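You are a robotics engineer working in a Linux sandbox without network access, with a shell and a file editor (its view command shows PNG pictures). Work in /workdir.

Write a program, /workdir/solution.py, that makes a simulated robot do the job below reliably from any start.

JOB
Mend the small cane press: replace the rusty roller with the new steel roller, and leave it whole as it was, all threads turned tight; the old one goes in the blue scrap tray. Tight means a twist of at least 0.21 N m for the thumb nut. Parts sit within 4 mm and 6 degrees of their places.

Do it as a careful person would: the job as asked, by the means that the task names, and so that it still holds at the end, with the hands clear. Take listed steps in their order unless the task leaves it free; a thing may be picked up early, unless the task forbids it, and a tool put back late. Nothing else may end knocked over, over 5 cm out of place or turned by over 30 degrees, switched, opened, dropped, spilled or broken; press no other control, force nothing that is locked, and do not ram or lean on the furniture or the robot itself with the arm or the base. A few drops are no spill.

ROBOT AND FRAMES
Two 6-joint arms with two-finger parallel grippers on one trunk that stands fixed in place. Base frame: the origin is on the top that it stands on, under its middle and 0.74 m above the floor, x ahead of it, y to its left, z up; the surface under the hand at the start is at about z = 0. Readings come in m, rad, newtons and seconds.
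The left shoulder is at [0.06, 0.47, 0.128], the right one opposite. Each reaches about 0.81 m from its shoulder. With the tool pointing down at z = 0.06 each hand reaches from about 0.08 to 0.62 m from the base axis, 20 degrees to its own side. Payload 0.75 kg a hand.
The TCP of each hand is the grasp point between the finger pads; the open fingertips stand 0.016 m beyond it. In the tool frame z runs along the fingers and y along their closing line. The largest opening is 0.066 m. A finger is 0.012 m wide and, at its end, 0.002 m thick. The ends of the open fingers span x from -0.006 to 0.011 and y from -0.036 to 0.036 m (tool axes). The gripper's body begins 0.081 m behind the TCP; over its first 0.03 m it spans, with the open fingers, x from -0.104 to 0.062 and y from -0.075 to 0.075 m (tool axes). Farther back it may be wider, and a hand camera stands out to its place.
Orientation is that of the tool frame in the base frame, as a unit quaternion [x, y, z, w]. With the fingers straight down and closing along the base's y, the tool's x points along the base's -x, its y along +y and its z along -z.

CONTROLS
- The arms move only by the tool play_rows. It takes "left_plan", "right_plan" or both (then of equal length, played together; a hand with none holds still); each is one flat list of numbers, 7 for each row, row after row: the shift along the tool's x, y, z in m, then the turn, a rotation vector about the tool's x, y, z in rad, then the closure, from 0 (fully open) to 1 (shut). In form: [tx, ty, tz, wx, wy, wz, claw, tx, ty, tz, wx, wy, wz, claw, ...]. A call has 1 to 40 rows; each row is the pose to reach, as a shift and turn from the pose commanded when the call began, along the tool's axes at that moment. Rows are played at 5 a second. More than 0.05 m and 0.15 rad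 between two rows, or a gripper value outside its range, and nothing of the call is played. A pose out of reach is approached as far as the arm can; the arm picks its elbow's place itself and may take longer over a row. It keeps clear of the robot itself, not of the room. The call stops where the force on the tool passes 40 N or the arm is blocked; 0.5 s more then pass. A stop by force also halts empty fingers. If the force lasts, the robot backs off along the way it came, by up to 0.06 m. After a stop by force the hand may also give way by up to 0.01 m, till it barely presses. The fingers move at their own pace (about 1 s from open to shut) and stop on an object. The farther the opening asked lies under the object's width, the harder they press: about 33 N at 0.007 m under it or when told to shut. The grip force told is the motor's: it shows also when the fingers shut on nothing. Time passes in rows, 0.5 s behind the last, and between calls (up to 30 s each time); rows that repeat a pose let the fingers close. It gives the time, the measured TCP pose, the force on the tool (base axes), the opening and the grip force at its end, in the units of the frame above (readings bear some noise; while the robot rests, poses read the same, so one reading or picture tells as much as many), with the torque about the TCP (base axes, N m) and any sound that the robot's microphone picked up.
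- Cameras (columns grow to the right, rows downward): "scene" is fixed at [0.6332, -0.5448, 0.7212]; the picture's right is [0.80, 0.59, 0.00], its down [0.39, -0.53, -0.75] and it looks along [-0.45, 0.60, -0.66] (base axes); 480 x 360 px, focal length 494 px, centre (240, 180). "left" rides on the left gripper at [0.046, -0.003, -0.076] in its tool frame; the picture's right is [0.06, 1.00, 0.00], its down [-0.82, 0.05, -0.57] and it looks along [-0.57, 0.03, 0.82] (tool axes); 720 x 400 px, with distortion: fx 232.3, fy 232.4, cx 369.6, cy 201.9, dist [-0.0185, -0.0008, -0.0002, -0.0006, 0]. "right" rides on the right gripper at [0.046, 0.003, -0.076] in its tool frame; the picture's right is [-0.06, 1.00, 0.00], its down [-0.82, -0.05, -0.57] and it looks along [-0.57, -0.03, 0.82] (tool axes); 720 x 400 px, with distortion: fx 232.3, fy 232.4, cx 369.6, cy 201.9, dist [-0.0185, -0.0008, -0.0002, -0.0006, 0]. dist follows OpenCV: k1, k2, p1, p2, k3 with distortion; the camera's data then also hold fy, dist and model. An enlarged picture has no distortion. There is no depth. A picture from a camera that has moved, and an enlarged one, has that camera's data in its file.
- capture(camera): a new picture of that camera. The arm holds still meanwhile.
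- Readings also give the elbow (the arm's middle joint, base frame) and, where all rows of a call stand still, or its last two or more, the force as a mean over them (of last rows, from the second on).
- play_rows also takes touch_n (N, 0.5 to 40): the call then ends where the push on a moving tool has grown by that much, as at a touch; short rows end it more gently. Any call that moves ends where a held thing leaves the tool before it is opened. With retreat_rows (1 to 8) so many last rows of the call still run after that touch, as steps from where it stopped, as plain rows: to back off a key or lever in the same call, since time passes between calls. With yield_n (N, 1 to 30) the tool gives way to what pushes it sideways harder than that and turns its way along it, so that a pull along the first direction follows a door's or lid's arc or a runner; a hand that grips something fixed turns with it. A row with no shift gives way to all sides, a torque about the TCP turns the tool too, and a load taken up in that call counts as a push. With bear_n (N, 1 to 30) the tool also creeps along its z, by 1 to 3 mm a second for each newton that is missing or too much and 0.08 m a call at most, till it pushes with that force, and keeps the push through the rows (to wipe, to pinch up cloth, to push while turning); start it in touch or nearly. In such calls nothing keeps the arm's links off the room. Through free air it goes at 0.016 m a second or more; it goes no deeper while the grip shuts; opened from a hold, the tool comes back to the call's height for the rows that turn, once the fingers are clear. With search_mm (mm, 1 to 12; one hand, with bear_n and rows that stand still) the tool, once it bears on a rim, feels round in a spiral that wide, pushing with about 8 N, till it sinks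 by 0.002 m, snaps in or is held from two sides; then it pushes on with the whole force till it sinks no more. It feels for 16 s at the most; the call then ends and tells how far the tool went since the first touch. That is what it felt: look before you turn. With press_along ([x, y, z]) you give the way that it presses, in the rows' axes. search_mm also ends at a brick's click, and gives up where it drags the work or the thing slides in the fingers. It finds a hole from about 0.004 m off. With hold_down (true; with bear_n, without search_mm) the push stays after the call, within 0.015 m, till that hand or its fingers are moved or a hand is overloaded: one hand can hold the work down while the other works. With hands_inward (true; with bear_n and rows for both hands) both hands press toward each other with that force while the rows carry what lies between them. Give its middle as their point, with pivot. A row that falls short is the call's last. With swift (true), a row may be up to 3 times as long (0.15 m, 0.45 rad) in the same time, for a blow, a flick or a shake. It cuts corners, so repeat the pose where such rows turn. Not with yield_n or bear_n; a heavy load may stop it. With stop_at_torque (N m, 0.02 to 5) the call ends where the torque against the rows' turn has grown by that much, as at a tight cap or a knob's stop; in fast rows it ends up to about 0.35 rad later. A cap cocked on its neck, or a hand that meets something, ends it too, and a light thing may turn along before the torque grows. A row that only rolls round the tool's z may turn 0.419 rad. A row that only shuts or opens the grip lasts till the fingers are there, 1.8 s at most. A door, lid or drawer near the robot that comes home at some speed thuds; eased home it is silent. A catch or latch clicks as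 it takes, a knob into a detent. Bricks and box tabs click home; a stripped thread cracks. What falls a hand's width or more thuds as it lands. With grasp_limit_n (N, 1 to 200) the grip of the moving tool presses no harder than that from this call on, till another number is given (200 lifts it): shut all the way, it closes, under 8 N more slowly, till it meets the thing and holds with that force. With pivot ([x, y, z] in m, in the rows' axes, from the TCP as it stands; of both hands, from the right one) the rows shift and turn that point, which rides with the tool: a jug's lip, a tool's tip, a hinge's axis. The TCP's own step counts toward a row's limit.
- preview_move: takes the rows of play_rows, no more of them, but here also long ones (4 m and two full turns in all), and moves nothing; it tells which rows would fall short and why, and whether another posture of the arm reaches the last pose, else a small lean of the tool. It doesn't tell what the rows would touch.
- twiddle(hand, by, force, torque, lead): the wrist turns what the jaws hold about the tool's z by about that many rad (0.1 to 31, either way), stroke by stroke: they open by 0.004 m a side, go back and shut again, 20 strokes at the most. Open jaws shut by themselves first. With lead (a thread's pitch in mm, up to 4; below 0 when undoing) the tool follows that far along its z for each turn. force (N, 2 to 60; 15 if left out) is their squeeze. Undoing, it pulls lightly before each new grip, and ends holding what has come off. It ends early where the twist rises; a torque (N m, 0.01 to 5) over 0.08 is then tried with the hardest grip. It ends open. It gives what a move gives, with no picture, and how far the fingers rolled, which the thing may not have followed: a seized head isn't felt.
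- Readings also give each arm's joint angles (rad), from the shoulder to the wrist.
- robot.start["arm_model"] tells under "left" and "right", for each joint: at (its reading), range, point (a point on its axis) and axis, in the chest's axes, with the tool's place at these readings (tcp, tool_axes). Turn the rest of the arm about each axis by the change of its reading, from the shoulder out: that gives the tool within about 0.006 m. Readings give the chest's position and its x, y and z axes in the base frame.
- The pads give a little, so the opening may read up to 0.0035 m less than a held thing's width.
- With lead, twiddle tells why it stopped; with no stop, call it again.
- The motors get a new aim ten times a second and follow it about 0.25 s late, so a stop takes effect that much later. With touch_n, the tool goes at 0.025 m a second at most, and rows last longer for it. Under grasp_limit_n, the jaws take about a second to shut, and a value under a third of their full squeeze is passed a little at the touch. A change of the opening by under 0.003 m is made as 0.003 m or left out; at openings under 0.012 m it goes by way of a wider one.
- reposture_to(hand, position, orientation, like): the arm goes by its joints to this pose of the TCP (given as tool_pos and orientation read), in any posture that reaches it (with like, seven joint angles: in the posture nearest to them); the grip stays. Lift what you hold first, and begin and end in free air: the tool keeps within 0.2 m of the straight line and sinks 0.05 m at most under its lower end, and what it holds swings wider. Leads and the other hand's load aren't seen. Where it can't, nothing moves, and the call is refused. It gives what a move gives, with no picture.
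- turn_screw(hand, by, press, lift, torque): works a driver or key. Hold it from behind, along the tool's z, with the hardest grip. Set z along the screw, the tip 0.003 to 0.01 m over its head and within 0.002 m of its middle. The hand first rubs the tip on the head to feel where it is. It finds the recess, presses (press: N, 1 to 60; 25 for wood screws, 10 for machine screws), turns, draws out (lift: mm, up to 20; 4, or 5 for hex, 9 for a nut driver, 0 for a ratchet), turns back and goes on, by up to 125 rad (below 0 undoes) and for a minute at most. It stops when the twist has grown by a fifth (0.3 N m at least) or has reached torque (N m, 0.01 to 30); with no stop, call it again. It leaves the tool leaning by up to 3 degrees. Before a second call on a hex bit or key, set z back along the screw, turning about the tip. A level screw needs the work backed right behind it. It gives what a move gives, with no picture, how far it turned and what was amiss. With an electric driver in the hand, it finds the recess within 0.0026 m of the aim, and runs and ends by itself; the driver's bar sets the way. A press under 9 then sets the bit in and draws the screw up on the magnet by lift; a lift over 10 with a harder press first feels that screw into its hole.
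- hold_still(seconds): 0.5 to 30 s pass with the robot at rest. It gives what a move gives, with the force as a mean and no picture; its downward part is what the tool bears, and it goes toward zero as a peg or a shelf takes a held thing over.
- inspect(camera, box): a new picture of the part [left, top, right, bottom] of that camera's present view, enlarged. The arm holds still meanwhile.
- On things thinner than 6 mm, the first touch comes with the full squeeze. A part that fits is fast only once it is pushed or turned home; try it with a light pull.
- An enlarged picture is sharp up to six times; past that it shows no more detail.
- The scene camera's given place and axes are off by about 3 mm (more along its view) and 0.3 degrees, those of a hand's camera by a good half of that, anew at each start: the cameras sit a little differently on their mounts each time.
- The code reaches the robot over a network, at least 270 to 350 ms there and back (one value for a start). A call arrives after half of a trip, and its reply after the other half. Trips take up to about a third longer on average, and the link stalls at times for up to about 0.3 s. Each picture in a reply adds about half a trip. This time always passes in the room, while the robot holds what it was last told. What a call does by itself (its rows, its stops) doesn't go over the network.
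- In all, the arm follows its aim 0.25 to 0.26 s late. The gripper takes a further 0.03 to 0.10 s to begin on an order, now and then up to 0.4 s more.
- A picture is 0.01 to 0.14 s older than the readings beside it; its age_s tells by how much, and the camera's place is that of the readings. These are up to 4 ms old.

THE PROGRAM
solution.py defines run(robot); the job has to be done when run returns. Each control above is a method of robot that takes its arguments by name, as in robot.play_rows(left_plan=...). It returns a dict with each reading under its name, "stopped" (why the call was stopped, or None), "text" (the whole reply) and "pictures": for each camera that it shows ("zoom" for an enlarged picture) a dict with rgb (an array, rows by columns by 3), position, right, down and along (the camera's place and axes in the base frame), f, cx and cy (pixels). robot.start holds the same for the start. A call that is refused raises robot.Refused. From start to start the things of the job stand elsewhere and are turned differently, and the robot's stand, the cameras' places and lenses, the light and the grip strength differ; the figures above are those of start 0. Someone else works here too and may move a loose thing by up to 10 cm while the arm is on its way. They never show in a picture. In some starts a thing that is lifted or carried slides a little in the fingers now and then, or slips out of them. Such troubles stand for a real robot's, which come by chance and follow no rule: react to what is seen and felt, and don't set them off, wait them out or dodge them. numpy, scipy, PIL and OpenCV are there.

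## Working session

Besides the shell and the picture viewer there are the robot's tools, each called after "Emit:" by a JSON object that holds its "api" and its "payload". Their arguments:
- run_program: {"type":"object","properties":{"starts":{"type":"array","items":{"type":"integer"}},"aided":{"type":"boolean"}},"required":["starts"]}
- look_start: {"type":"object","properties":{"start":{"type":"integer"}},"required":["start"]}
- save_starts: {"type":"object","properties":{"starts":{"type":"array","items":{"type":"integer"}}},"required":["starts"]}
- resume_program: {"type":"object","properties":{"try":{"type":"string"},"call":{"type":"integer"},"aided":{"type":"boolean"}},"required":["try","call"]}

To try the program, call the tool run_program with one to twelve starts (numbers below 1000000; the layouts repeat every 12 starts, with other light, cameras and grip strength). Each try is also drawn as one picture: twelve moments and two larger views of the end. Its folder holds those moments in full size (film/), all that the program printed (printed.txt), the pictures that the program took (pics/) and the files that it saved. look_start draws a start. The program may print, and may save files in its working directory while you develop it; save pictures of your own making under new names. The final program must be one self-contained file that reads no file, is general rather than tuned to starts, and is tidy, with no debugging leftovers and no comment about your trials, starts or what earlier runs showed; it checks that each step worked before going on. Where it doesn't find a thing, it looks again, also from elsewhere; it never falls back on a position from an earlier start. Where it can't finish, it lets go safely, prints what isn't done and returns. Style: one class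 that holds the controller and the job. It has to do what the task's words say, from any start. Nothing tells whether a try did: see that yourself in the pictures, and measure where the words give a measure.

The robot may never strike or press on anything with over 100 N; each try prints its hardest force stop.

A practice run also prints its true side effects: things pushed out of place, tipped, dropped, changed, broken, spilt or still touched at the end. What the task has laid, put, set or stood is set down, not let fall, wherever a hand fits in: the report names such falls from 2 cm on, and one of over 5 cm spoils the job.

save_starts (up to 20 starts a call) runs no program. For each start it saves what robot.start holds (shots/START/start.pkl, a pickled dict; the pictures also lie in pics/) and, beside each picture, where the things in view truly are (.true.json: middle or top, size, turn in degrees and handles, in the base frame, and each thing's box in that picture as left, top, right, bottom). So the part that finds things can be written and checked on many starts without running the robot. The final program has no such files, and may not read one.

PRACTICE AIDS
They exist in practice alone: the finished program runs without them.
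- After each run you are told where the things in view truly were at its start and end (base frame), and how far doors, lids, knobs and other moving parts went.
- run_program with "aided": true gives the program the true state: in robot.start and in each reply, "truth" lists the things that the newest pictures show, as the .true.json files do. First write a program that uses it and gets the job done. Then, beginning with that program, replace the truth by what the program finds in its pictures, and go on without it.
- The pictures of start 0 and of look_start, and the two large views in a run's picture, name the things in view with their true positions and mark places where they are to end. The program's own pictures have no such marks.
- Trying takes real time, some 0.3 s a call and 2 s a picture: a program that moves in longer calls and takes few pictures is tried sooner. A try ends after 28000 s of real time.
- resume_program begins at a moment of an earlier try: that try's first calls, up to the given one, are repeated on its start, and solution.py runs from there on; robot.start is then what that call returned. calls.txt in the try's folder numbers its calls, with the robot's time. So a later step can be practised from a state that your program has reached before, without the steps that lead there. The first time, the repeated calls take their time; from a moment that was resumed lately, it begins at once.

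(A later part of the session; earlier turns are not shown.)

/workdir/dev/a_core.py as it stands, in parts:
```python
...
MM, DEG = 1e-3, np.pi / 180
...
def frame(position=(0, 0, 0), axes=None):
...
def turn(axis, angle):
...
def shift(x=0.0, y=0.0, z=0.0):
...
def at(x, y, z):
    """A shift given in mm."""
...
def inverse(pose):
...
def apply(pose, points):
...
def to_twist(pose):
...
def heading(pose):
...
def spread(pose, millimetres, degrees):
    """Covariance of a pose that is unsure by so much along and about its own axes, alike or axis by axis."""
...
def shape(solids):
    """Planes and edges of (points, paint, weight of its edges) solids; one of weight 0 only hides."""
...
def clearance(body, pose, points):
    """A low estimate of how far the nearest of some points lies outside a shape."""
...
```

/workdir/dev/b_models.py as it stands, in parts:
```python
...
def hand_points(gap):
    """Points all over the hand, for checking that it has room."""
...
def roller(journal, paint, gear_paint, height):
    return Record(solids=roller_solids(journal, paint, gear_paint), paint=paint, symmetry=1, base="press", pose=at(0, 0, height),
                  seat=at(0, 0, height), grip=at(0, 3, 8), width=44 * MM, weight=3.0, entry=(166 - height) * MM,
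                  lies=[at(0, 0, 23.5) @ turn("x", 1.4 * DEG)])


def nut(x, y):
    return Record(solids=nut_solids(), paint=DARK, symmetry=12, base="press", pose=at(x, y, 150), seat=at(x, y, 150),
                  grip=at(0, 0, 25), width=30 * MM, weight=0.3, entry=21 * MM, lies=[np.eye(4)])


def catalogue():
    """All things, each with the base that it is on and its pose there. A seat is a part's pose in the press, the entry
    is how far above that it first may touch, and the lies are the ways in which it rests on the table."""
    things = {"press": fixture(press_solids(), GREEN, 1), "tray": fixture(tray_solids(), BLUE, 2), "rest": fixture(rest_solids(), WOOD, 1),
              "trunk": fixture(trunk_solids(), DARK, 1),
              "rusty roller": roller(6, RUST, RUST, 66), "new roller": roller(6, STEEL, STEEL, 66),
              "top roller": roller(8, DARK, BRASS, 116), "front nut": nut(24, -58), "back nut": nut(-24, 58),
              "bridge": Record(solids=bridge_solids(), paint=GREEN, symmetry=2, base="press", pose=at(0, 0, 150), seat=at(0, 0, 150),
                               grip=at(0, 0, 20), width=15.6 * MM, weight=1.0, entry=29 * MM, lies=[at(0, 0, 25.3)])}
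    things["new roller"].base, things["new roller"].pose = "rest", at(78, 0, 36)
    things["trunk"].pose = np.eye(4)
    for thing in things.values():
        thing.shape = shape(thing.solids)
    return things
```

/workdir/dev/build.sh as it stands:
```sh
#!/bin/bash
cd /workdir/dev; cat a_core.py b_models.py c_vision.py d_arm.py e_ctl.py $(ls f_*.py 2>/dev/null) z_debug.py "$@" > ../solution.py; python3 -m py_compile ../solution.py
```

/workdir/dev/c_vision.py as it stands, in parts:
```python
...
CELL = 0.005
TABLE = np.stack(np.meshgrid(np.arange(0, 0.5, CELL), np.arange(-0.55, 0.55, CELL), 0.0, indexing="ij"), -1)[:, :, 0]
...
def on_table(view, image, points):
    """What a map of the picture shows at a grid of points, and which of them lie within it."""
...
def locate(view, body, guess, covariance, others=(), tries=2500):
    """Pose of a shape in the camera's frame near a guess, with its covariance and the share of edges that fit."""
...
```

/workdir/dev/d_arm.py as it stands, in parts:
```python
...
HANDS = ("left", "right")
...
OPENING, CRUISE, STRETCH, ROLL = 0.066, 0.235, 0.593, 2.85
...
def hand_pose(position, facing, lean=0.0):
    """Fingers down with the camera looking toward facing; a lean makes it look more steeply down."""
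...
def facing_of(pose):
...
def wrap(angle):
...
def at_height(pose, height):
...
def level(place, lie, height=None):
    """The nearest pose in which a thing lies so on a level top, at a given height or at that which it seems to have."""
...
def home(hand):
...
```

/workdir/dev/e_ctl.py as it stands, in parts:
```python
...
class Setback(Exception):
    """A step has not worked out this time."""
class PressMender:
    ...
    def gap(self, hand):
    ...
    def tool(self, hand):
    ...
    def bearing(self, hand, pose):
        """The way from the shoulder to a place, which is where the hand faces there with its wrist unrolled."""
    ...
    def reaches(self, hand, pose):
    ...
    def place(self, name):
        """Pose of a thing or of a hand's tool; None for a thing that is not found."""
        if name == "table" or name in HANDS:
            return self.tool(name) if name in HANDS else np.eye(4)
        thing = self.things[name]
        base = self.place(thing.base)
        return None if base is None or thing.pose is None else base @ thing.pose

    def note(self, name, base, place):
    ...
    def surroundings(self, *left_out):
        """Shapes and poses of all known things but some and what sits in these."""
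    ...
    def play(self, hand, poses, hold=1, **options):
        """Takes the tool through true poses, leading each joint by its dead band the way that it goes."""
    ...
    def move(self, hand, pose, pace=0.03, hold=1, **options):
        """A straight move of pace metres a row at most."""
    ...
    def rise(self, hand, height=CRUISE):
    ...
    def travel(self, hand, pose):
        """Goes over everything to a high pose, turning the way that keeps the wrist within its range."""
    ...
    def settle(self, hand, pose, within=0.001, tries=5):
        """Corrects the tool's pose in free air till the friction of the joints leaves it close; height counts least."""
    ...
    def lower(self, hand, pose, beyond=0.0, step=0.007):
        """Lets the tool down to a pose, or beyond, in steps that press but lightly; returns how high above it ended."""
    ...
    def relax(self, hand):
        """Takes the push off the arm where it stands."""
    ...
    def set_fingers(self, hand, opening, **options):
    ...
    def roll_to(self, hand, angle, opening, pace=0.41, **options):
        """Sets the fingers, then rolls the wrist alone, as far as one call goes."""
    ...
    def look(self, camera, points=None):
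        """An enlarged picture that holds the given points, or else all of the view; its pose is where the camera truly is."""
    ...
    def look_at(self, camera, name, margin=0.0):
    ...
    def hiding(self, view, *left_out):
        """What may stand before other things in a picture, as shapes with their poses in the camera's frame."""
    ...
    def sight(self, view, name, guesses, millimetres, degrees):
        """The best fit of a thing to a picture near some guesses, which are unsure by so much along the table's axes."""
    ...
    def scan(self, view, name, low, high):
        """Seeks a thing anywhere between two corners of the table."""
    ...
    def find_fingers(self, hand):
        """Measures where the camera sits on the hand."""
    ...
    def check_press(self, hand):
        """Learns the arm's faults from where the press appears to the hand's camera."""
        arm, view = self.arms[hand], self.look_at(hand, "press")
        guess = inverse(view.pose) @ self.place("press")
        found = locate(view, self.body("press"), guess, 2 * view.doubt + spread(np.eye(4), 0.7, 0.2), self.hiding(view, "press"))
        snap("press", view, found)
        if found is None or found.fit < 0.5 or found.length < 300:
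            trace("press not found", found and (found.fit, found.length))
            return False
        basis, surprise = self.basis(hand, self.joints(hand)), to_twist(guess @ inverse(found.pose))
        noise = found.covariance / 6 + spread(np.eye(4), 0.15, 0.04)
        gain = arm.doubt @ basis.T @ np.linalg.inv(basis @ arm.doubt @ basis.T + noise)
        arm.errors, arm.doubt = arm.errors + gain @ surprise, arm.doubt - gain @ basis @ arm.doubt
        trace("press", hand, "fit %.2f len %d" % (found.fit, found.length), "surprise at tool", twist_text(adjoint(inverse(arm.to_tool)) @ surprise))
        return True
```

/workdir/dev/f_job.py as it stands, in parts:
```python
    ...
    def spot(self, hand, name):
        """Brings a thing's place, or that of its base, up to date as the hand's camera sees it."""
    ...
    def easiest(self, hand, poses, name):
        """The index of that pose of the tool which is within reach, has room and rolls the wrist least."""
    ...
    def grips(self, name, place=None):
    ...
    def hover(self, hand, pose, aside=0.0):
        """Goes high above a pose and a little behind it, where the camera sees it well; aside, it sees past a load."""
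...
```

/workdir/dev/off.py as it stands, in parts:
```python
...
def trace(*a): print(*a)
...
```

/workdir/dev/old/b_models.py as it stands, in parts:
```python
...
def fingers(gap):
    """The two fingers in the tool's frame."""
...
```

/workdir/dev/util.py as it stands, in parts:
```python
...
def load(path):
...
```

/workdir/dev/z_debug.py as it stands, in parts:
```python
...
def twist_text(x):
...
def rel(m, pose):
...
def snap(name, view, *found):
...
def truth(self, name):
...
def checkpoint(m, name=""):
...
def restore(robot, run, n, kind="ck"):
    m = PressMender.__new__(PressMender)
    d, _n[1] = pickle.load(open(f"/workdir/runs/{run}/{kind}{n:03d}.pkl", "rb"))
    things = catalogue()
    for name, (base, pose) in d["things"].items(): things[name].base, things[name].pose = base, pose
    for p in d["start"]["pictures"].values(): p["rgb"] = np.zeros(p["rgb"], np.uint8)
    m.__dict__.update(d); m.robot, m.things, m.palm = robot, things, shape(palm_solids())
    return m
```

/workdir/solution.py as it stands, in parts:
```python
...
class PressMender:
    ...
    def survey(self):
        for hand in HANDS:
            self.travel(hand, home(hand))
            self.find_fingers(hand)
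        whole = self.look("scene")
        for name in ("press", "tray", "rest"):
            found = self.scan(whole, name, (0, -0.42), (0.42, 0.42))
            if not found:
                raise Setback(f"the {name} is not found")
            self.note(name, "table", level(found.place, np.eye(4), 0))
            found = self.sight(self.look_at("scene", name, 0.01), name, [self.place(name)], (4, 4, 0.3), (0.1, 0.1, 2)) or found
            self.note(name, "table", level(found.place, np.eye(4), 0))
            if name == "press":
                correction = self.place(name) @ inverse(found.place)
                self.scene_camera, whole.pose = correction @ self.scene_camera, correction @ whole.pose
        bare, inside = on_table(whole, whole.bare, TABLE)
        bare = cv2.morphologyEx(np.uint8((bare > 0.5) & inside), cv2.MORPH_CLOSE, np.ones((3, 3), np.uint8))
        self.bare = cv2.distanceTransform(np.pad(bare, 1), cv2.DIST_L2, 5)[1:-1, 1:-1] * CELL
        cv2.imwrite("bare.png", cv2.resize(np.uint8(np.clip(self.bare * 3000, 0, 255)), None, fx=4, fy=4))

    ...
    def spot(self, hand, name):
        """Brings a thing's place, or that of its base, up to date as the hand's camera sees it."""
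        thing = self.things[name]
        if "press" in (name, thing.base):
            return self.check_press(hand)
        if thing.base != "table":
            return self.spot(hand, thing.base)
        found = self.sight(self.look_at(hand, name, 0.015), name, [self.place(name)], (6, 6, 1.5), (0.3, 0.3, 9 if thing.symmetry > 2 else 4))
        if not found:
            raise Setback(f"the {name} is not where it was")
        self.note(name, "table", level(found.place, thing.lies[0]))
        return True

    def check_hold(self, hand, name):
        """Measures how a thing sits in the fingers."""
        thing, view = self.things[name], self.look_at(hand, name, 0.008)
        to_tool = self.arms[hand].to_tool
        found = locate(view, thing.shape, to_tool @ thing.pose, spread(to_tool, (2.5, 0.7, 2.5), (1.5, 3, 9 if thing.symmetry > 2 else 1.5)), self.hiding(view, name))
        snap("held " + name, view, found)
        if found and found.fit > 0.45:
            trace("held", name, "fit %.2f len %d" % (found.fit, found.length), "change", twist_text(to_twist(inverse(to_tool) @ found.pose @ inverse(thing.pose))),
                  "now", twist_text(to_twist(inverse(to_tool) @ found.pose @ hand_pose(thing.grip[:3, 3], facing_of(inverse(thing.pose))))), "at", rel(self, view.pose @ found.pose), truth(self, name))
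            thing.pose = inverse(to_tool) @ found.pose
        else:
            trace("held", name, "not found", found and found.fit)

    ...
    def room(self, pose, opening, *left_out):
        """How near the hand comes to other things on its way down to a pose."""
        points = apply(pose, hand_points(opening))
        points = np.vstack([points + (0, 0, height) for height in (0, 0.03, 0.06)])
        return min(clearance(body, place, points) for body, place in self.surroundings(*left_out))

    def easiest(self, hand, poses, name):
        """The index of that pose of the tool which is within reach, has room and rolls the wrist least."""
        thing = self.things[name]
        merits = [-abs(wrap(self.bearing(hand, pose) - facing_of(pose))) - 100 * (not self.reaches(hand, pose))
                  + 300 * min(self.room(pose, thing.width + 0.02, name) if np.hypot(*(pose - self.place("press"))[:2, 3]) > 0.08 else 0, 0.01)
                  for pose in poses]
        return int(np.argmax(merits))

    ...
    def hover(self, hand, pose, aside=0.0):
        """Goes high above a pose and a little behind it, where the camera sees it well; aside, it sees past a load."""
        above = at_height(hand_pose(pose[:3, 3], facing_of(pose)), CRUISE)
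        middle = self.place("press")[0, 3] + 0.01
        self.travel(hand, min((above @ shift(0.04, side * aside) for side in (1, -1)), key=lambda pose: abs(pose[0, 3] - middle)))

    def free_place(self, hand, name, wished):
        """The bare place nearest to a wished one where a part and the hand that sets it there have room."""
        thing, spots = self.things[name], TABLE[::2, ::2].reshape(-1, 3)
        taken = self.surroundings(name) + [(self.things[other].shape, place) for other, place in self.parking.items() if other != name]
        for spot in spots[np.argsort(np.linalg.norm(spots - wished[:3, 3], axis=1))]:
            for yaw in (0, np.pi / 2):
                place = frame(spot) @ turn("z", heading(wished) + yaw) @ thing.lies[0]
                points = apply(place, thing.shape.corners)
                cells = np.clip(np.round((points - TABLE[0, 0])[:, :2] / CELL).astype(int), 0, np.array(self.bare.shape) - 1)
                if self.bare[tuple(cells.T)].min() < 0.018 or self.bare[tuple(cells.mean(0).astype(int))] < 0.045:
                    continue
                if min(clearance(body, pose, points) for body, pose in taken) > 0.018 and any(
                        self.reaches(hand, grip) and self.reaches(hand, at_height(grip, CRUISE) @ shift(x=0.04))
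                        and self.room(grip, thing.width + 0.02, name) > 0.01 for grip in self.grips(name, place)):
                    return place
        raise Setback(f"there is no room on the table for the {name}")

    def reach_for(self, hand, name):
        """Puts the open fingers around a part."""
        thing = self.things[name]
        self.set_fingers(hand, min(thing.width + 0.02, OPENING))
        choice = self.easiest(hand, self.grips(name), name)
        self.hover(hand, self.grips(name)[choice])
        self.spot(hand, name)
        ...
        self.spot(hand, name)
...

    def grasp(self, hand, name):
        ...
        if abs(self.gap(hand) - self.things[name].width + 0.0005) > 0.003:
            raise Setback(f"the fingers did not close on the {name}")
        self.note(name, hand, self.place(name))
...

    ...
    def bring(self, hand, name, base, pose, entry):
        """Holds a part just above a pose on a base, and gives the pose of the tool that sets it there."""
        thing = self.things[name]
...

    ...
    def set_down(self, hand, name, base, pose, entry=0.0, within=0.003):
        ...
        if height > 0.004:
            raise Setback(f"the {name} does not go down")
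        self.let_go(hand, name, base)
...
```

```bash
cd /workdir; python3 - <<'E'
import json
t=json.load(open('shots/0/pics/000_scene.true.json'))
for x in (t if isinstance(t,list) else t['things']): print(x)
E
grep -n "roll" runs/012_start1/trace.txt | head -24 | cut -c1-200
```

```text
{'name': 'new steel roller', 'centre': [0.174, -0.241, 0.036], 'size': [0.149, 0.047, 0.047], 'yaw': 66.0, 'tilt': 0, 'foot_top_z': [0.013, 0.06], 'box': [85, 252, 175, 308]}
{'name': 'dark top roller', 'centre': [0.22, 0.003, 0.116], 'size': [0.149, 0.047, 0.047], 'yaw': 90.0, 'tilt': 0, 'foot_top_z': [0.092, 0.139], 'box': [208, 172, 260, 208]}
{'name': 'press bridge', 'centre': [0.22, 0.0, 0.15], 'size': [0.144, 0.072, 0.052], 'yaw': 90.0, 'tilt': 0, 'foot_top_z': [0.124, 0.176], 'box': [194, 145, 274, 202]}
{'name': 'thumb nut', 'centre': [0.244, -0.058, 0.162], 'size': [0.031, 0.031, 0.024], 'yaw': 90.0, 'tilt': 0, 'foot_top_z': [0.15, 0.174], 'box': [216, 175, 235, 195]}
{'name': 'thumb nut', 'centre': [0.196, 0.058, 0.162], 'size': [0.031, 0.031, 0.024], 'yaw': 90.0, 'tilt': 0, 'foot_top_z': [0.15, 0.174], 'box': [235, 133, 252, 151]}
{'name': 'rusty roller', 'centre': [0.22, 0.003, 0.066], 'size': [0.149, 0.047, 0.047], 'yaw': 90.0, 'tilt': 0, 'foot_top_z': [0.043, 0.09], 'box': [210, 182, 260, 226]}
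{'name': 'blue scrap tray inside', 'top': [0.196, 0.25, 0.004], 'size': [0.188, 0.118], 'yaw': 90.0}
{'name': 'blue scrap tray', 'centre': [0.196, 0.25, 0.018], 'size': [0.2, 0.13, 0.035], 'yaw': 90.0, 'tilt': 0, 'foot_top_z': [0.0, 0.035], 'box': [257, 119, 338, 190]}
{'name': 'roller rest', 'centre': [0.1, -0.215, 0.021], 'size': [0.136, 0.21, 0.041], 'yaw': 66.0, 'tilt': 0, 'foot_top_z': [0.0, 0.041], 'box': [62, 206, 170, 325]}
25:[20] roll left -0.05 -> 2.84 gap 46.0 0.1 at [-24.5  57.8 213. ] [-0.7, 6.0, -2.5] [-0.02, -0.08, 0.02]
29:[24] roll left 2.85 -> -2.83 gap 29.4 33.0 at [-24.5  57.9 175.7] [2.0, -10.9, 0.1] [0.19, 0.26, -0.04]
32:[27] roll left -2.84 -> 2.83 gap 46.4 0.0 at [-24.9  58.6 175.2] [1.7, -13.7, 2.7] [0.29, -0.04, -0.01]
33:[28] roll left 2.83 -> -2.82 gap 29.8 33.2 at [-24.2  59.1 176.3] [0.9, -7.9, -0.5] [0.07, -0.2, -0.01]
36:[31] roll left -2.83 -> 2.83 gap 45.8 0.0 at [-23.9  59.  175.2] [2.4, -16.2, 4.1] [0.28, 0.04, -0.02]
37:[32] roll left 2.83 -> -2.82 gap 29.8 33.1 at [-24.2  59.2 175.8] [0.7, -4.7, 0.2] [-0.28, -0.28, -0.02]
40:[35] roll left -2.83 -> 2.83 gap 45.8 0.1 at [-24.5  60.4 174.8] [-0.4, -1.3, -4.4] [-0.25, 0.02, 0.01]
43:[38] roll left 2.86 -> -2.84 gap 29.2 32.9 at [-24.2  58.3 180.4] [-0.7, 10.4, 0.3] [0.21, 0.27, -0.07]
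46:[41] roll left -2.86 -> 2.84 gap 46.2 0.0 at [-25.9  56.8 179.6] [4.0, -14.5, 2.3] [0.18, 0.0, 0.01]
48:[43] roll left 2.86 -> -2.84 gap 29.0 33.1 at [-24.3  57.3 179.9] [0.5, -6.1, 0.7] [0.13, 0.23, -0.04]
51:[46] roll left -2.84 -> 2.84 gap 46.0 0.1 at [-24.7  57.4 181.1] [-0.7, 2.0, -4.4] [0.0, 0.01, 0.0]
52:[47] roll left 2.84 -> -2.83 gap 29.0 33.1 at [-24.5  57.8 182.4] [0.5, -6.0, -0.3] [0.16, 0.07, -0.01]
55:[50] roll left -2.84 -> 2.83 gap 46.0 0.1 at [-24.1  56.1 182.5] [1.9, -15.4, 3.9] [0.27, 0.06, 0.0]
58:[53] roll left 2.85 -> -2.84 gap 29.2 33.2 at [-24.4  58.8 181. ] [-1.3, -0.1, 0.0] [-0.09, 0.12, -0.04]
62:[57] roll left -2.86 -> -0.02 gap 29.2 32.9 at [-22.5  58.6 223.5] [-1.8, 9.0, -2.0] [0.12, 0.05, -0.01]
88:[84] roll right 0.01 -> 2.85 gap 46.0 0.1 at [ 22.1 -57.9 210.9] [-2.8, -8.8, -2.9] [0.04, -0.11, 0.01]
93:[89] roll right 2.85 -> -2.83 gap 29.8 32.7 at [ 23.4 -59.1 175.7] [-2.4, -7.3, 6.1] [0.22, 0.18, -0.03]
96:[92] roll right -2.85 -> 2.83 gap 45.8 0.1 at [ 24.1 -59.8 177.9] [3.1, 8.1, 0.4] [0.03, -0.05, 0.02]
98:[94] roll right 2.85 -> -2.83 gap 29.8 33.1 at [ 23.2 -59.1 176.6] [-4.3, -11.6, 0.6] [0.29, -0.08, -0.08]
101:[97] roll right -2.84 -> 2.84 gap 45.8 0.0 at [ 23.5 -59.4 177.6] [2.5, 9.5, 1.8] [-0.12, 0.05, 0.03]
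102:[98] roll right 2.84 -> -2.82 gap 29.6 32.8 at [ 23.2 -59.2 178.6] [3.6, 10.2, 3.5] [0.01, 0.21, -0.06]
105:[101] roll right -2.84 -> 2.84 gap 45.8 0.1 at [ 23.8 -59.1 180.7] [3.7, 11.0, 1.5] [-0.22, 0.03, 0.03]
106:[102] roll right 2.84 -> -2.82 gap 29.2 32.8 at [ 23.6 -58.8 181.1] [3.9, 8.4, 0.7] [0.31, 0.22, -0.04]
109:[105] roll right -2.83 -> 2.84 gap 46.2 0.0 at [ 24.1 -57.6 181.4] [-2.4, -4.7, -0.6] [-0.26, 0.1, 0.0]
```

```bash
cd /workdir/dev; cat > x_depth.py <<'E'


def run(robot):
    m = restore(robot, "012_start1", 197)
    h = "right"; P = m.place("press")
    m.set_fingers(h, 0.064)
    m.travel(h, hand_pose((P @ at(0, -30, 235))[:3, 3], np.pi / 2)); m.check_press(h)
    m.move(h, hand_pose((P @ at(0, 8, 200))[:3, 3], np.pi / 2))
    m.move(h, hand_pose((P @ at(0, 8, 125))[:3, 3], np.pi / 2), 0.02); m.check_press(h)
    for y in (8, 13, 18, 3):
        g = hand_pose((P @ at(0, y, 53))[:3, 3], np.pi / 2)
        m.settle(h, shift(z=0.06) @ g, 0.001)
        m.move(h, shift(z=0.025) @ g, 0.005)
        m.settle(h, shift(z=0.025) @ g, 0.001)
        e = m.lower(h, g, 0, 0.005)
        trace("RESULT y", y, "lowest", rel(m, m.tool(h)))
        m.look("scene", apply(P, np.array([(-70, -110, 100), (70, 130, 200), (70, -110, 100), (-70, 130, 200)]) * MM))
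        m.move(h, shift(z=0.06) @ g, 0.01)
    m.move(h, at_height(g, CRUISE), 0.02)
    m.set_fingers(h, 0.064)
    g = m.grips("top roller")[m.easiest(h, m.grips("top roller"), "top roller")]
    m.hover(h, g); m.spot(h, "rest")
    g = m.grips("top roller")[m.easiest(h, m.grips("top roller"), "top roller")]
    m.move(h, shift(z=0.045) @ g, 0.02)
    for d in (0, 5, 10, 15, 20):
        m.settle(h, shift(z=-d * MM) @ g, 0.001)
        m.set_fingers(h, 0)
        trace("RESULT depth", d, "z", m.tool(h)[2, 3] / MM, "gap", m.gap(h) / MM, truth(m, "top roller"))
        m.look_at(h, "top roller")
        m.set_fingers(h, 0.06)
E
./build.sh x_depth.py
```

```text
(no output)
```

Emit:
{"api": "resume_program", "payload": {"try": "012_start1", "call": 197, "aided": true}}

```text
start 1: the program ran to its end; ended at 551 s after 90 calls; force stops 0; side effects: none; picture: runs/013_start1/film.png
truly, at the start (base frame, m): new steel roller middle [0.227, -0.327, 0.036], turned 62.0 degrees; dark top roller middle [0.17, -0.047, 0.116], turned 90.0 degrees; press bridge middle [0.17, -0.05, 0.15], turned 90.0 degrees; thumb nut middle [0.194, -0.108, 0.162], turned 90.0 degrees; thumb nut middle [0.146, 0.008, 0.162], turned 90.0 degrees; rusty roller middle [0.17, -0.047, 0.066], turned 90.0 degrees; blue scrap tray inside top [0.15, 0.248, 0.004], turned 114.0 degrees; roller rest middle [0.155, -0.295, 0.021], turned 62.0 degrees; blue scrap tray middle [0.15, 0.248, 0.018], turned 114.0 degrees
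truly, at the end (base frame, m): new steel roller middle [0.227, -0.327, 0.036], turned 62.0 degrees; dark top roller middle [0.158, -0.289, 0.038], turned 62.0 degrees; press bridge middle [0.289, -0.048, 0.026], turned 90.0 degrees; thumb nut middle [0.268, -0.177, 0.012], turned 30.0 degrees; thumb nut middle [0.276, 0.077, 0.012], turned 61.0 degrees; rusty roller middle [0.17, -0.047, 0.066], turned 90.0 degrees; blue scrap tray inside top [0.15, 0.248, 0.004], turned 114.0 degrees; roller rest middle [0.155, -0.295, 0.021], turned 62.0 degrees; blue scrap tray middle [0.15, 0.248, 0.018], turned 114.0 degrees
```

```bash
cd /workdir; grep -B3 RESULT runs/013_start1/trace.txt | cut -c1-220; ls runs/013_start1/pics runs/013_start1/*.jpg
```

```text
[212] play right 2 to [ 0.   8.  57.3] miss [ 0.3 -0.4 -1. ] [-0.   0.1 -0.2] q [-1. -1. -2.  0.  5. -5.] F [0.8, 0.7, 4.1] gap 64.5
[213] play right 2 to [ 0.   8.  53.3] miss [-0.5  0.4 -2.2] [ 0.1 -0.1 -0.3] q [ 2. -3. -3. -2.  4. -3.] F [1.2, 2.7, 5.3] gap 64.5
[214] play right 1 to [ 0.  8. 52.] miss [-0.2  0.4 -1.6] [ 0.  -0.  -0.2] q [ 1. -2. -2. -1.  4. -2.] F [-0.7, 0.3, 5.3] gap 64.5
[214] RESULT y 8 lowest [-0.3  8.2 53.6]
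--
[222] play right 2 to [ 0.1 13.  61.9] miss [-0.3 -0.1 -0.6] [ 0.3 -0.1  0.1] q [ 2. -2.  0. -6. -2.  6.] F [1.1, 2.4, 5.5] gap 64.5
[223] play right 2 to [ 0.1 13.  57.5] miss [ 0.4 -0.7  0.4] [-0.2  0.1  0. ] q [-3.  1. -0.  3.  1. -4.] F [0.7, 2.5, 5.1] gap 64.5
[224] play right 2 to [ 0.1 13.  52.1] miss [ 0.3  0.5 -0. ] [-0.  -0.1 -0. ] q [ 1. -2.  3.  1. -3. -0.] F [0.5, 2.4, 4.2] gap 64.5
[224] RESULT y 13 lowest [-0.5 12.7 52.1]
--
[240] play right 2 to [ 0.1 18.  56.7] miss [-1.3  0.3 -1.3] [-0.2 -0.2 -0.1] q [-0. -0. -4.  4.  1. -4.] F [0.7, 2.0, 4.5] gap 64.5
[241] play right 2 to [ 0.1 18.  53. ] miss [-1.4  0.1 -1.6] [ 0.1 -0.5 -0.1] q [ 1. -3. -0.  1. -5. -2.] F [1.2, 2.2, 4.8] gap 64.5
[242] play right 1 to [ 0.1 18.  52. ] miss [-0.8  0.3 -1.3] [-0.1 -0.3  0.1] q [-0. -3. -0.  3. -2.  0.] F [0.8, -0.1, 3.5] gap 64.5
[242] RESULT y 18 lowest [-0.2 18.8 53.3]
--
[254] play right 2 to [ 0.  3. 65.] miss [ 0.1  0.1 -1.4] [ 0.1 -0.2  0. ] q [ 0. -4.  1. -1. -0.  1.] F [0.4, 1.2, 3.4] gap 64.5
[255] play right 2 to [ 0.   3.  61.4] miss [-0.3  0.4 -2.7] [ 0.1 -0.4  0.1] q [ 1. -8.  2. -1. -2.  3.] F [1.1, 6.3, 11.0] gap 64.5
[256] play right 2 to [ 0.   3.  59.1] miss [-0.9 -0.  -4.5] [ 0.3 -0.6  0.1] q [  2. -10.  -1.  -3.  -0.   4.] F [-0.5, 1.1, 8.4] gap 64.5
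[256] RESULT y 3 lowest [ 0.1  3.9 63.6]
--
[262] sight right rest fit 0.67 paint 0.81 len 2896 at [ 155.55 -294.36    1.21] yaw -28.2 off [-0.  -0.3  1. ] [-0.1 -0.2  0. ] [([0.155, -0.295, 0.021], 62.0, 0)]
[263] play right 8 to [ -13.3 -240.6   92.2] miss [0.4 3.1 3. ] [-0.1  0.9 -0.5] q [13. 15. -1.  2.  0.  3.] F [0.4, -0.4, 5.5] gap 64.5
[264] play right 5 to [ -13.3 -240.6   47.2] miss [ 0.2  0.3 -0.1] [-0.2  0.1 -0. ] q [-1. -0. -0.  4.  2. -4.] F [0.0, 1.2, 6.8] gap 64.5
[265] RESULT depth 0 z 46.631374071833115 gap 43.49999999999999 [([0.158, -0.289, 0.038], 62.0, 0)]
[268] play right 1 to [ -13.3 -240.6   42.2] miss [ 0.9  0.3 -0.5] [-0.1  0.1  0.2] q [-1. -3.  1.  3.  5.  1.] F [0.4, 0.8, 6.8] gap 60.5
[269] RESULT depth 5 z 41.94921019791982 gap 42.6 [([0.157, -0.289, 0.038], 62.0, 0)]
[272] play right 1 to [ -13.3 -240.6   37.2] miss [0.2 0.4 0.4] [ 0.1 -0.   0. ] q [ 3.  0.  2. -1. -2.  4.] F [0.8, 0.1, 5.9] gap 59.6
[273] RESULT depth 10 z 36.59506899365571 gap 40.5 [([0.157, -0.289, 0.038], 62.0, 0)]
[276] play right 1 to [ -13.3 -240.6   32.2] miss [ 0.3  0.8 -0. ] [ 0.  -0.  -0.1] q [ 4. -1.  1. -0. -0.  2.] F [1.3, 0.2, 6.5] gap 59.6
[277] RESULT depth 15 z 31.895352804974756 gap 39.699999999999996 [([0.158, -0.289, 0.038], 62.0, 0)]
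--
[282] play right 1 to [ -13.3 -240.6   27.2] miss [1.  0.8 0.6] [-0.1  0.3  0.2] q [2. 3. 1. 3. 3. 3.] F [-3.3, -5.0, 1.0] gap 59.6
[283] play right 1 to [ -13.3 -240.6   27.2] miss [-0.4  1.  -1.6] [-0.2 -0.4  0. ] q [ 1. -8.  1.  5.  1. -2.] F [0.2, 5.4, -4.5] gap 59.6
[284] play right 1 to [ -13.3 -240.6   27.2] miss [-0.   0.6  0.2] [-0.2  0.   0.3] q [-1.  1. -0.  5. -1.  2.] F [-2.8, -3.4, 2.4] gap 59.6
[285] RESULT depth 20 z 26.345162747066706 gap 38.4 [([0.157, -0.289, 0.038], 62.0, 0)]
runs/013_start1/s201_001_press_80.jpg
runs/013_start1/s204_002_press_70.jpg
runs/013_start1/s262_003_rest_67.jpg

runs/013_start1/pics:
237_zoom.json
237_zoom.png
241_zoom.json
241_zoom.png
245_zoom.json
245_zoom.png
256_zoom.json
256_zoom.png
267_zoom.json
267_zoom.png
286_zoom.json
286_zoom.png
301_zoom.json
301_zoom.png
306_zoom.json
306_zoom.png
311_zoom.json
311_zoom.png
315_zoom.json
315_zoom.png
319_zoom.json
319_zoom.png
323_zoom.json
323_zoom.png
332_zoom.json
332_zoom.png
```

```bash
cd /workdir/dev; cp f_job.py old/f_job_v1.py
python3 - <<'E'
s=open('b_models.py').read()
s=s.replace("grip=at(0, 3, 8), width=44 * MM","grip=at(0, 8, -1), width=41.5 * MM")
s=s.replace("grip=at(0, 0, 25), width=30 * MM, weight=0.3, entry=21 * MM","grip=at(0, 0, 23), width=29.5 * MM, weight=0.3, entry=19 * MM")
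s=s.replace("grip=at(0, 0, 20), width=15.6 * MM, weight=1.0, entry=29 * MM","grip=at(0, 0, 19), width=15.4 * MM, weight=1.0, entry=27 * MM")
s=s.replace("entry=(166 - height) * MM","entry=(164 - height) * MM")
s=s.replace("thing.shape = shape(thing.solids)","thing.shape, thing.lost = shape(thing.solids), False")
open('b_models.py','w').write(s)
s=open('z_debug.py').read()
s=s.replace('''    m.__dict__.update(d); m.robot''','''    m.__dict__.update(d); m.robot''')
open('z_debug.py','w').write(s)
E
cat > f_job.py <<'E'

    # ------------------------------------------------------------ finding things

    def survey(self):
        for hand in HANDS:
            self.travel(hand, home(hand))
            self.find_fingers(hand)
        whole = self.look("scene")
        for name in ("press", "tray", "rest"):
            found = self.scan(whole, name, (0, -0.42), (0.42, 0.42))
            if not found:
                raise Setback(f"the {name} is not found")
            self.note(name, "table", level(found.place, np.eye(4), 0))
            found = self.sight(self.look_at("scene", name, 0.01), name, [self.place(name)], (4, 4, 0.3), (0.1, 0.1, 2)) or found
            self.note(name, "table", level(found.place, np.eye(4), 0))
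            if name == "press":
                correction = self.place(name) @ inverse(found.place)
                self.scene_camera, whole.pose = correction @ self.scene_camera, correction @ whole.pose
        bare, inside = on_table(whole, whole.bare, TABLE)
        bare = cv2.morphologyEx(np.uint8((bare > 0.5) & inside), cv2.MORPH_CLOSE, np.ones((3, 3), np.uint8))
        self.bare = cv2.distanceTransform(np.pad(bare, 1), cv2.DIST_L2, 5)[1:-1, 1:-1] * CELL

    def calibrate(self, hand):
        side, press = 1 if hand == "left" else -1, self.place("press")
        for (x, y, z), facing in (((0, 90, 255), 90), ((60, 80, 230), 130), ((-20, 80, 230), 50), ((0, 130, 225), 90)):
            self.travel(hand, hand_pose((press @ at(x, y * side, z))[:3, 3], -side * facing * DEG))
            self.check_press(hand)

    def spot(self, hand, name):
        """Brings a thing's place, and that of its base, up to date as the hand's camera sees it."""
        thing = self.things[name]
        if "press" in (name, thing.base):
            return self.check_press(hand)
        if thing.base != "table":
            return self.spot(hand, thing.base)
        found = self.sight(self.look_at(hand, name, 0.015), name, [self.place(name)], (6, 6, 1.5), (0.3, 0.3, 9 if thing.symmetry > 2 else 4))
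        if not found:
            thing.lost = True
            raise Setback(f"the {name} is not where it was")
        self.note(name, "table", level(found.place, thing.lies[0]))
        return True

    def seek(self, hand, name):
        """Looks for a lost thing in the places made for it and on the table round about."""
        thing, last = self.things[name], self.place(name)
        self.hover(hand, hand_pose(last[:3, 3], self.bearing(hand, last)))
        for camera in (hand, "scene"):
            view = self.look(camera)
            if hasattr(thing, "seat"):
                for base, pose in [("press", thing.seat)] + [("rest", at(x, 0, z)) for x, z in ((78, 36), (0, 38)) if "roller" in name]:
                    found = self.sight(view, name, [self.place(base) @ pose], (1.5, 2, 1), 0.5)
                    if found and found.fit > 0.45:
                        thing.base, thing.pose, thing.lost = base, pose, False
                        return
            found = self.scan(view, name, last[:2, 3] - 0.13, last[:2, 3] + 0.13)
            if found:
                self.note(name, "table", level(found.place, thing.lies[0]))
                thing.lost = False
                return
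        raise Setback(f"the {name} is not found")

    def check_hold(self, hand, name):
        """Measures how a thing sits in the fingers."""
        thing, view = self.things[name], self.look_at(hand, name, 0.008)
        to_tool = self.arms[hand].to_tool
        found = locate(view, thing.shape, to_tool @ thing.pose, spread(to_tool, (2.5, 0.7, 3.5), (1.5, 3, 9 if thing.symmetry > 2 else 1.5)), self.hiding(view, name))
        snap("held " + name, view, found)
        if found and found.fit > 0.45:
            trace("held", name, "fit %.2f len %d" % (found.fit, found.length), "change", twist_text(to_twist(inverse(to_tool) @ found.pose @ inverse(thing.pose))),
                  "now", twist_text(to_twist(inverse(to_tool) @ found.pose @ hand_pose(thing.grip[:3, 3], facing_of(inverse(thing.pose))))), "at", rel(self, view.pose @ found.pose), truth(self, name))
            thing.pose = inverse(to_tool) @ found.pose
        else:
            trace("held", name, "not found", found and found.fit)

    # ------------------------------------------------------------ handling

    def room(self, pose, opening, *left_out):
        """How near the hand comes to other things on its way down to a pose."""
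        points = apply(pose, hand_points(opening))
        points = np.vstack([points + (0, 0, height) for height in (0, 0.03, 0.06)])
        return min(clearance(body, place, points) for body, place in self.surroundings(*left_out))

    def easiest(self, hand, poses, name):
        """The index of that pose of the tool which is within reach, has room and rolls the wrist least."""
        thing = self.things[name]
        merits = [-abs(wrap(self.bearing(hand, pose) - facing_of(pose))) - 100 * (not self.reaches(hand, pose))
                  + 300 * min(self.room(pose, thing.width + 0.02, name, thing.base if thing.base == "rest" else name) if np.hypot(*(pose - self.place("press"))[:2, 3]) > 0.08 else 0, 0.01)
                  for pose in poses]
        return int(np.argmax(merits))

    def grips(self, name, place=None):
        thing, place = self.things[name], self.place(name) if place is None else place
        count = max(thing.symmetry, 2)
        places = [place @ turn("z", k * 2 * np.pi / count) for k in range(count)]
        return [hand_pose((place @ thing.grip)[:3, 3], heading(place) + np.pi / 2) for place in places]

    def hover(self, hand, pose, aside=0.0):
        """Goes high above a pose and a little behind it, where the camera sees it well; aside, it sees past a load."""
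        above = at_height(hand_pose(pose[:3, 3], facing_of(pose)), CRUISE)
        middle = self.place("press")[0, 3] + 0.01
        self.travel(hand, min((above @ shift(0.04, side * aside) for side in (1, -1)), key=lambda pose: abs(pose[0, 3] - middle)))

    def free_place(self, hand, name, wished):
        """The bare place nearest to a wished one where a part and the hand that sets it there have room."""
        thing, spots = self.things[name], TABLE[::2, ::2].reshape(-1, 3)
        taken = self.surroundings(name) + [(self.things[other].shape, place) for other, place in self.parking.items() if other != name]
        for spot in spots[np.argsort(np.linalg.norm(spots - wished[:3, 3], axis=1))]:
            for yaw in (0, np.pi / 2):
                place = frame(spot) @ turn("z", heading(wished) + yaw) @ thing.lies[0]
                points = apply(place, thing.shape.corners)
                cells = np.clip(np.round((points - TABLE[0, 0])[:, :2] / CELL).astype(int), 0, np.array(self.bare.shape) - 1)
                if self.bare[tuple(cells.T)].min() < 0.018 or self.bare[tuple(cells.mean(0).astype(int))] < 0.045:
                    continue
                if min(clearance(body, pose, points) for body, pose in taken) > 0.018 and any(
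                        self.reaches(hand, shift(z=0.06) @ grip) and self.room(grip, thing.width + 0.02, name) > 0.01
                        for grip in self.grips(name, place)):
                    return place
        raise Setback(f"there is no room on the table for the {name}")

    def reach_for(self, hand, name):
        """Puts the open fingers around a part."""
        thing = self.things[name]
        self.set_fingers(hand, min(thing.width + 0.022, OPENING))
        choice = self.easiest(hand, self.grips(name), name)
        self.hover(hand, self.grips(name)[choice])
        self.spot(hand, name)
        grip = self.grips(name)[choice]
        if thing.base == "press":
            self.move(hand, at_height(grip, max(grip[2, 3] + 0.05, 0.2)))
        self.move(hand, shift(z=0.05) @ grip, 0.02)
        self.spot(hand, name)
        grip = self.grips(name)[choice]
        self.settle(hand, shift(z=0.043) @ grip, 0.002)
        self.move(hand, grip, 0.006)
        self.settle(hand, grip, 0.0015)

    def grasp(self, hand, name):
        self.set_fingers(hand, 0)
        if abs(self.gap(hand) - self.things[name].width) > 0.003:
            raise Setback(f"the fingers did not close on the {name}")
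        self.note(name, hand, self.place(name))
        self.things[name].pose[1, 3] = 0

    def pick(self, hand, name):
        self.reach_for(hand, name)
        self.grasp(hand, name)
        tool = self.tool(hand)
        self.move(hand, shift(z=0.03) @ tool, 0.006)
        self.move(hand, at_height(tool, min(CRUISE, tool[2, 3] + 0.14)), 0.01)
        self.check_hold(hand, name)

    def bring(self, hand, name, base, pose, entry):
        """Holds a part just above a pose on a base, and gives the pose of the tool that sets it there."""
        thing = self.things[name]
        count = 2 if base == "tray" else thing.symmetry
        goals = lambda: [self.place(base) @ pose @ turn("z", k * 2 * np.pi / count) @ inverse(thing.pose) for k in range(count)]
        choice = self.easiest(hand, goals(), name)
        self.hover(hand, goals()[choice], 0.09 * (base != "table" and thing.weight > 0.5))
        if base != "table":
            self.spot(hand, base)
        self.move(hand, at_height(goals()[choice], CRUISE))
        self.move(hand, shift(z=entry + 0.012) @ goals()[choice], 0.02)
        if base != "table":
            self.spot(hand, base)
        self.check_hold(hand, name)
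        return goals()[choice]

    def feel_for_seat(self, hand, goal):
        """Lets a part down to its seat; where it stands on a rim, it circles under a light push till it sinks."""
        height = self.lower(hand, goal, 0.004)
        for radius in (0.0015, 0.003, 0.0045):
            if height < 0.003:
                break
            pressing = shift(z=height - 0.003) @ goal
            circle = [shift(radius * np.cos(a), radius * np.sin(a)) @ pressing for a in np.arange(12) * 40 * DEG]
            self.play(hand, circle + [pressing], touching=True)
            height = self.lower(hand, goal, 0.004)
            trace("circled", radius, height)
        return height

    def let_go(self, hand, name, base):
        self.relax(hand)
        place = self.place(name)
        self.set_fingers(hand, min(self.things[name].width + 0.018, OPENING))
        self.note(name, base, place)

    def set_down(self, hand, name, base, pose, entry=0.0, within=0.003):
        goal = self.bring(hand, name, base, pose, entry)
        self.settle(hand, shift(z=entry + 0.005) @ goal, within)
        self.look("scene", apply(self.place(name), self.things[name].shape.corners)); trace("above", truth(self, name), rel(self, self.place(name)))
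        height = self.feel_for_seat(hand, goal) if base in ("press", "rest") else self.lower(hand, goal, 0.004)
        self.look("scene", apply(self.place(name), self.things[name].shape.corners)); trace("ended", height / MM, truth(self, name), rel(self, self.place(name)))
        if height > 0.004:
            raise Setback(f"the {name} does not go down")
        self.let_go(hand, name, base)
        if base in ("press", "rest"):
            self.things[name].pose = pose
        self.move(hand, at_height(self.tool(hand), min(CRUISE, self.tool(hand)[2, 3] + 0.14)), 0.012)
        self.spot(hand, name)

    def unscrew(self, hand, name):
        self.set_fingers(hand, 0.046)
        seat = self.place(name) @ self.things[name].grip
        self.travel(hand, hand_pose(seat[:3, 3] + (0, 0, 0.04), self.bearing(hand, seat)))
        self.check_press(hand)
        self.roll_to(hand, ROLL, 0.046)
        self.check_press(hand)
        grip = hand_pose(seat[:3, 3], facing_of(self.tool(hand)))
        self.settle(hand, shift(z=0.02) @ grip, 0.002)
        self.move(hand, grip, 0.008)
        for _ in range(12):
            self.settle(hand, grip, 0.0018)
            self.roll_to(hand, -ROLL, 0)
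            before = self.tool(hand)
            self.move(hand, shift(z=0.007) @ before, touching=True)
            if (self.tool(hand) - before)[2, 3] > 0.0035:
                break
            self.move(hand, before, touching=True)
            self.roll_to(hand, ROLL, 0.046)
            grip = shift(z=0.0011) @ grip
        self.note(name, hand, self.tool(hand) @ turn("x", np.pi) @ inverse(self.things[name].grip))
        self.move(hand, shift(z=0.035) @ self.tool(hand), 0.008)
        self.check_hold(hand, name)
        self.roll_to(hand, 0, 0)

    # ------------------------------------------------------------ the job

    def take(self, hand, name):
        if "nut" in name and self.things[name].base == "press":
            self.unscrew(hand, name)
        else:
            self.pick(hand, name)

    def put(self, hand, name, base):
        thing = self.things[name]
        if base == "table":
            self.set_down(hand, name, base, self.parking[name])
        elif base == "rest":
            self.set_down(hand, name, base, at(0, 0, 38), 0.014, 0.0015)
        elif base == "tray":
            self.set_down(hand, name, base, at(0, 0, 4) @ thing.lies[0], 0.035)
        else:
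            self.set_down(hand, name, base, thing.seat, thing.entry, 0.0008)

    def recover(self, hand, name):
        """After a setback, raises the hand and finds again whatever is lost."""
        thing = self.things[name]
        if thing.base == hand and self.gap(hand) < thing.width - 0.006:
            self.note(name, "table", self.place(name))
            thing.lost = True
        if thing.base != hand:
            self.set_fingers(hand, min(max(self.gap(hand), thing.width) + 0.012, OPENING))
        self.rise(hand)
        for other, thing in self.things.items():
            if thing.lost:
                self.seek(hand, other)

    def transfer(self, hand, name, base):
        """Takes a part to its place on a base, beginning again where a step fails."""
        for attempt in range(4):
            try:
                if attempt:
                    self.recover(hand, name)
                if self.things[name].base != hand:
                    self.take(hand, name)
                    checkpoint(self, name + " held")
                self.put(hand, name, base)
                return checkpoint(self, name + " on " + base)
            except Setback as setback:
                problem = setback
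                trace("SETBACK", setback, truth(self, name)); checkpoint(self, "setback")
        raise problem
E
cat > x_exp.py <<'E'


def run(robot):
    m = PressMender(robot)
    try:
        m.survey(); checkpoint(m, "survey")
        for hand, name, x, y in (("right", "bridge", 115, 0), ("right", "front nut", 105, -130), ("left", "back nut", 105, 130)):
            m.parking[name] = m.free_place(hand, name, m.place("press") @ at(x, y, 0)); trace(name, rel(m, m.parking[name]))
        m.calibrate("left"); m.transfer("left", "back nut", "table"); m.travel("left", home("left"))
        m.calibrate("right"); m.transfer("right", "front nut", "table")
        m.transfer("right", "bridge", "table")
        m.transfer("right", "top roller", "rest"); m.travel("right", home("right"))
        m.transfer("left", "rusty roller", "tray"); m.travel("left", home("left"))
        for name in ("new roller", "top roller", "bridge"):
            m.transfer("right", name, "press")
    except Setback as e:
        print("FAILED", e)
E
./build.sh x_exp.py; nproc; free -g | head -2
```

```text
2
               total        used        free      shared  buff/cache   available
Mem:               3           0           3           0           0           3
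```

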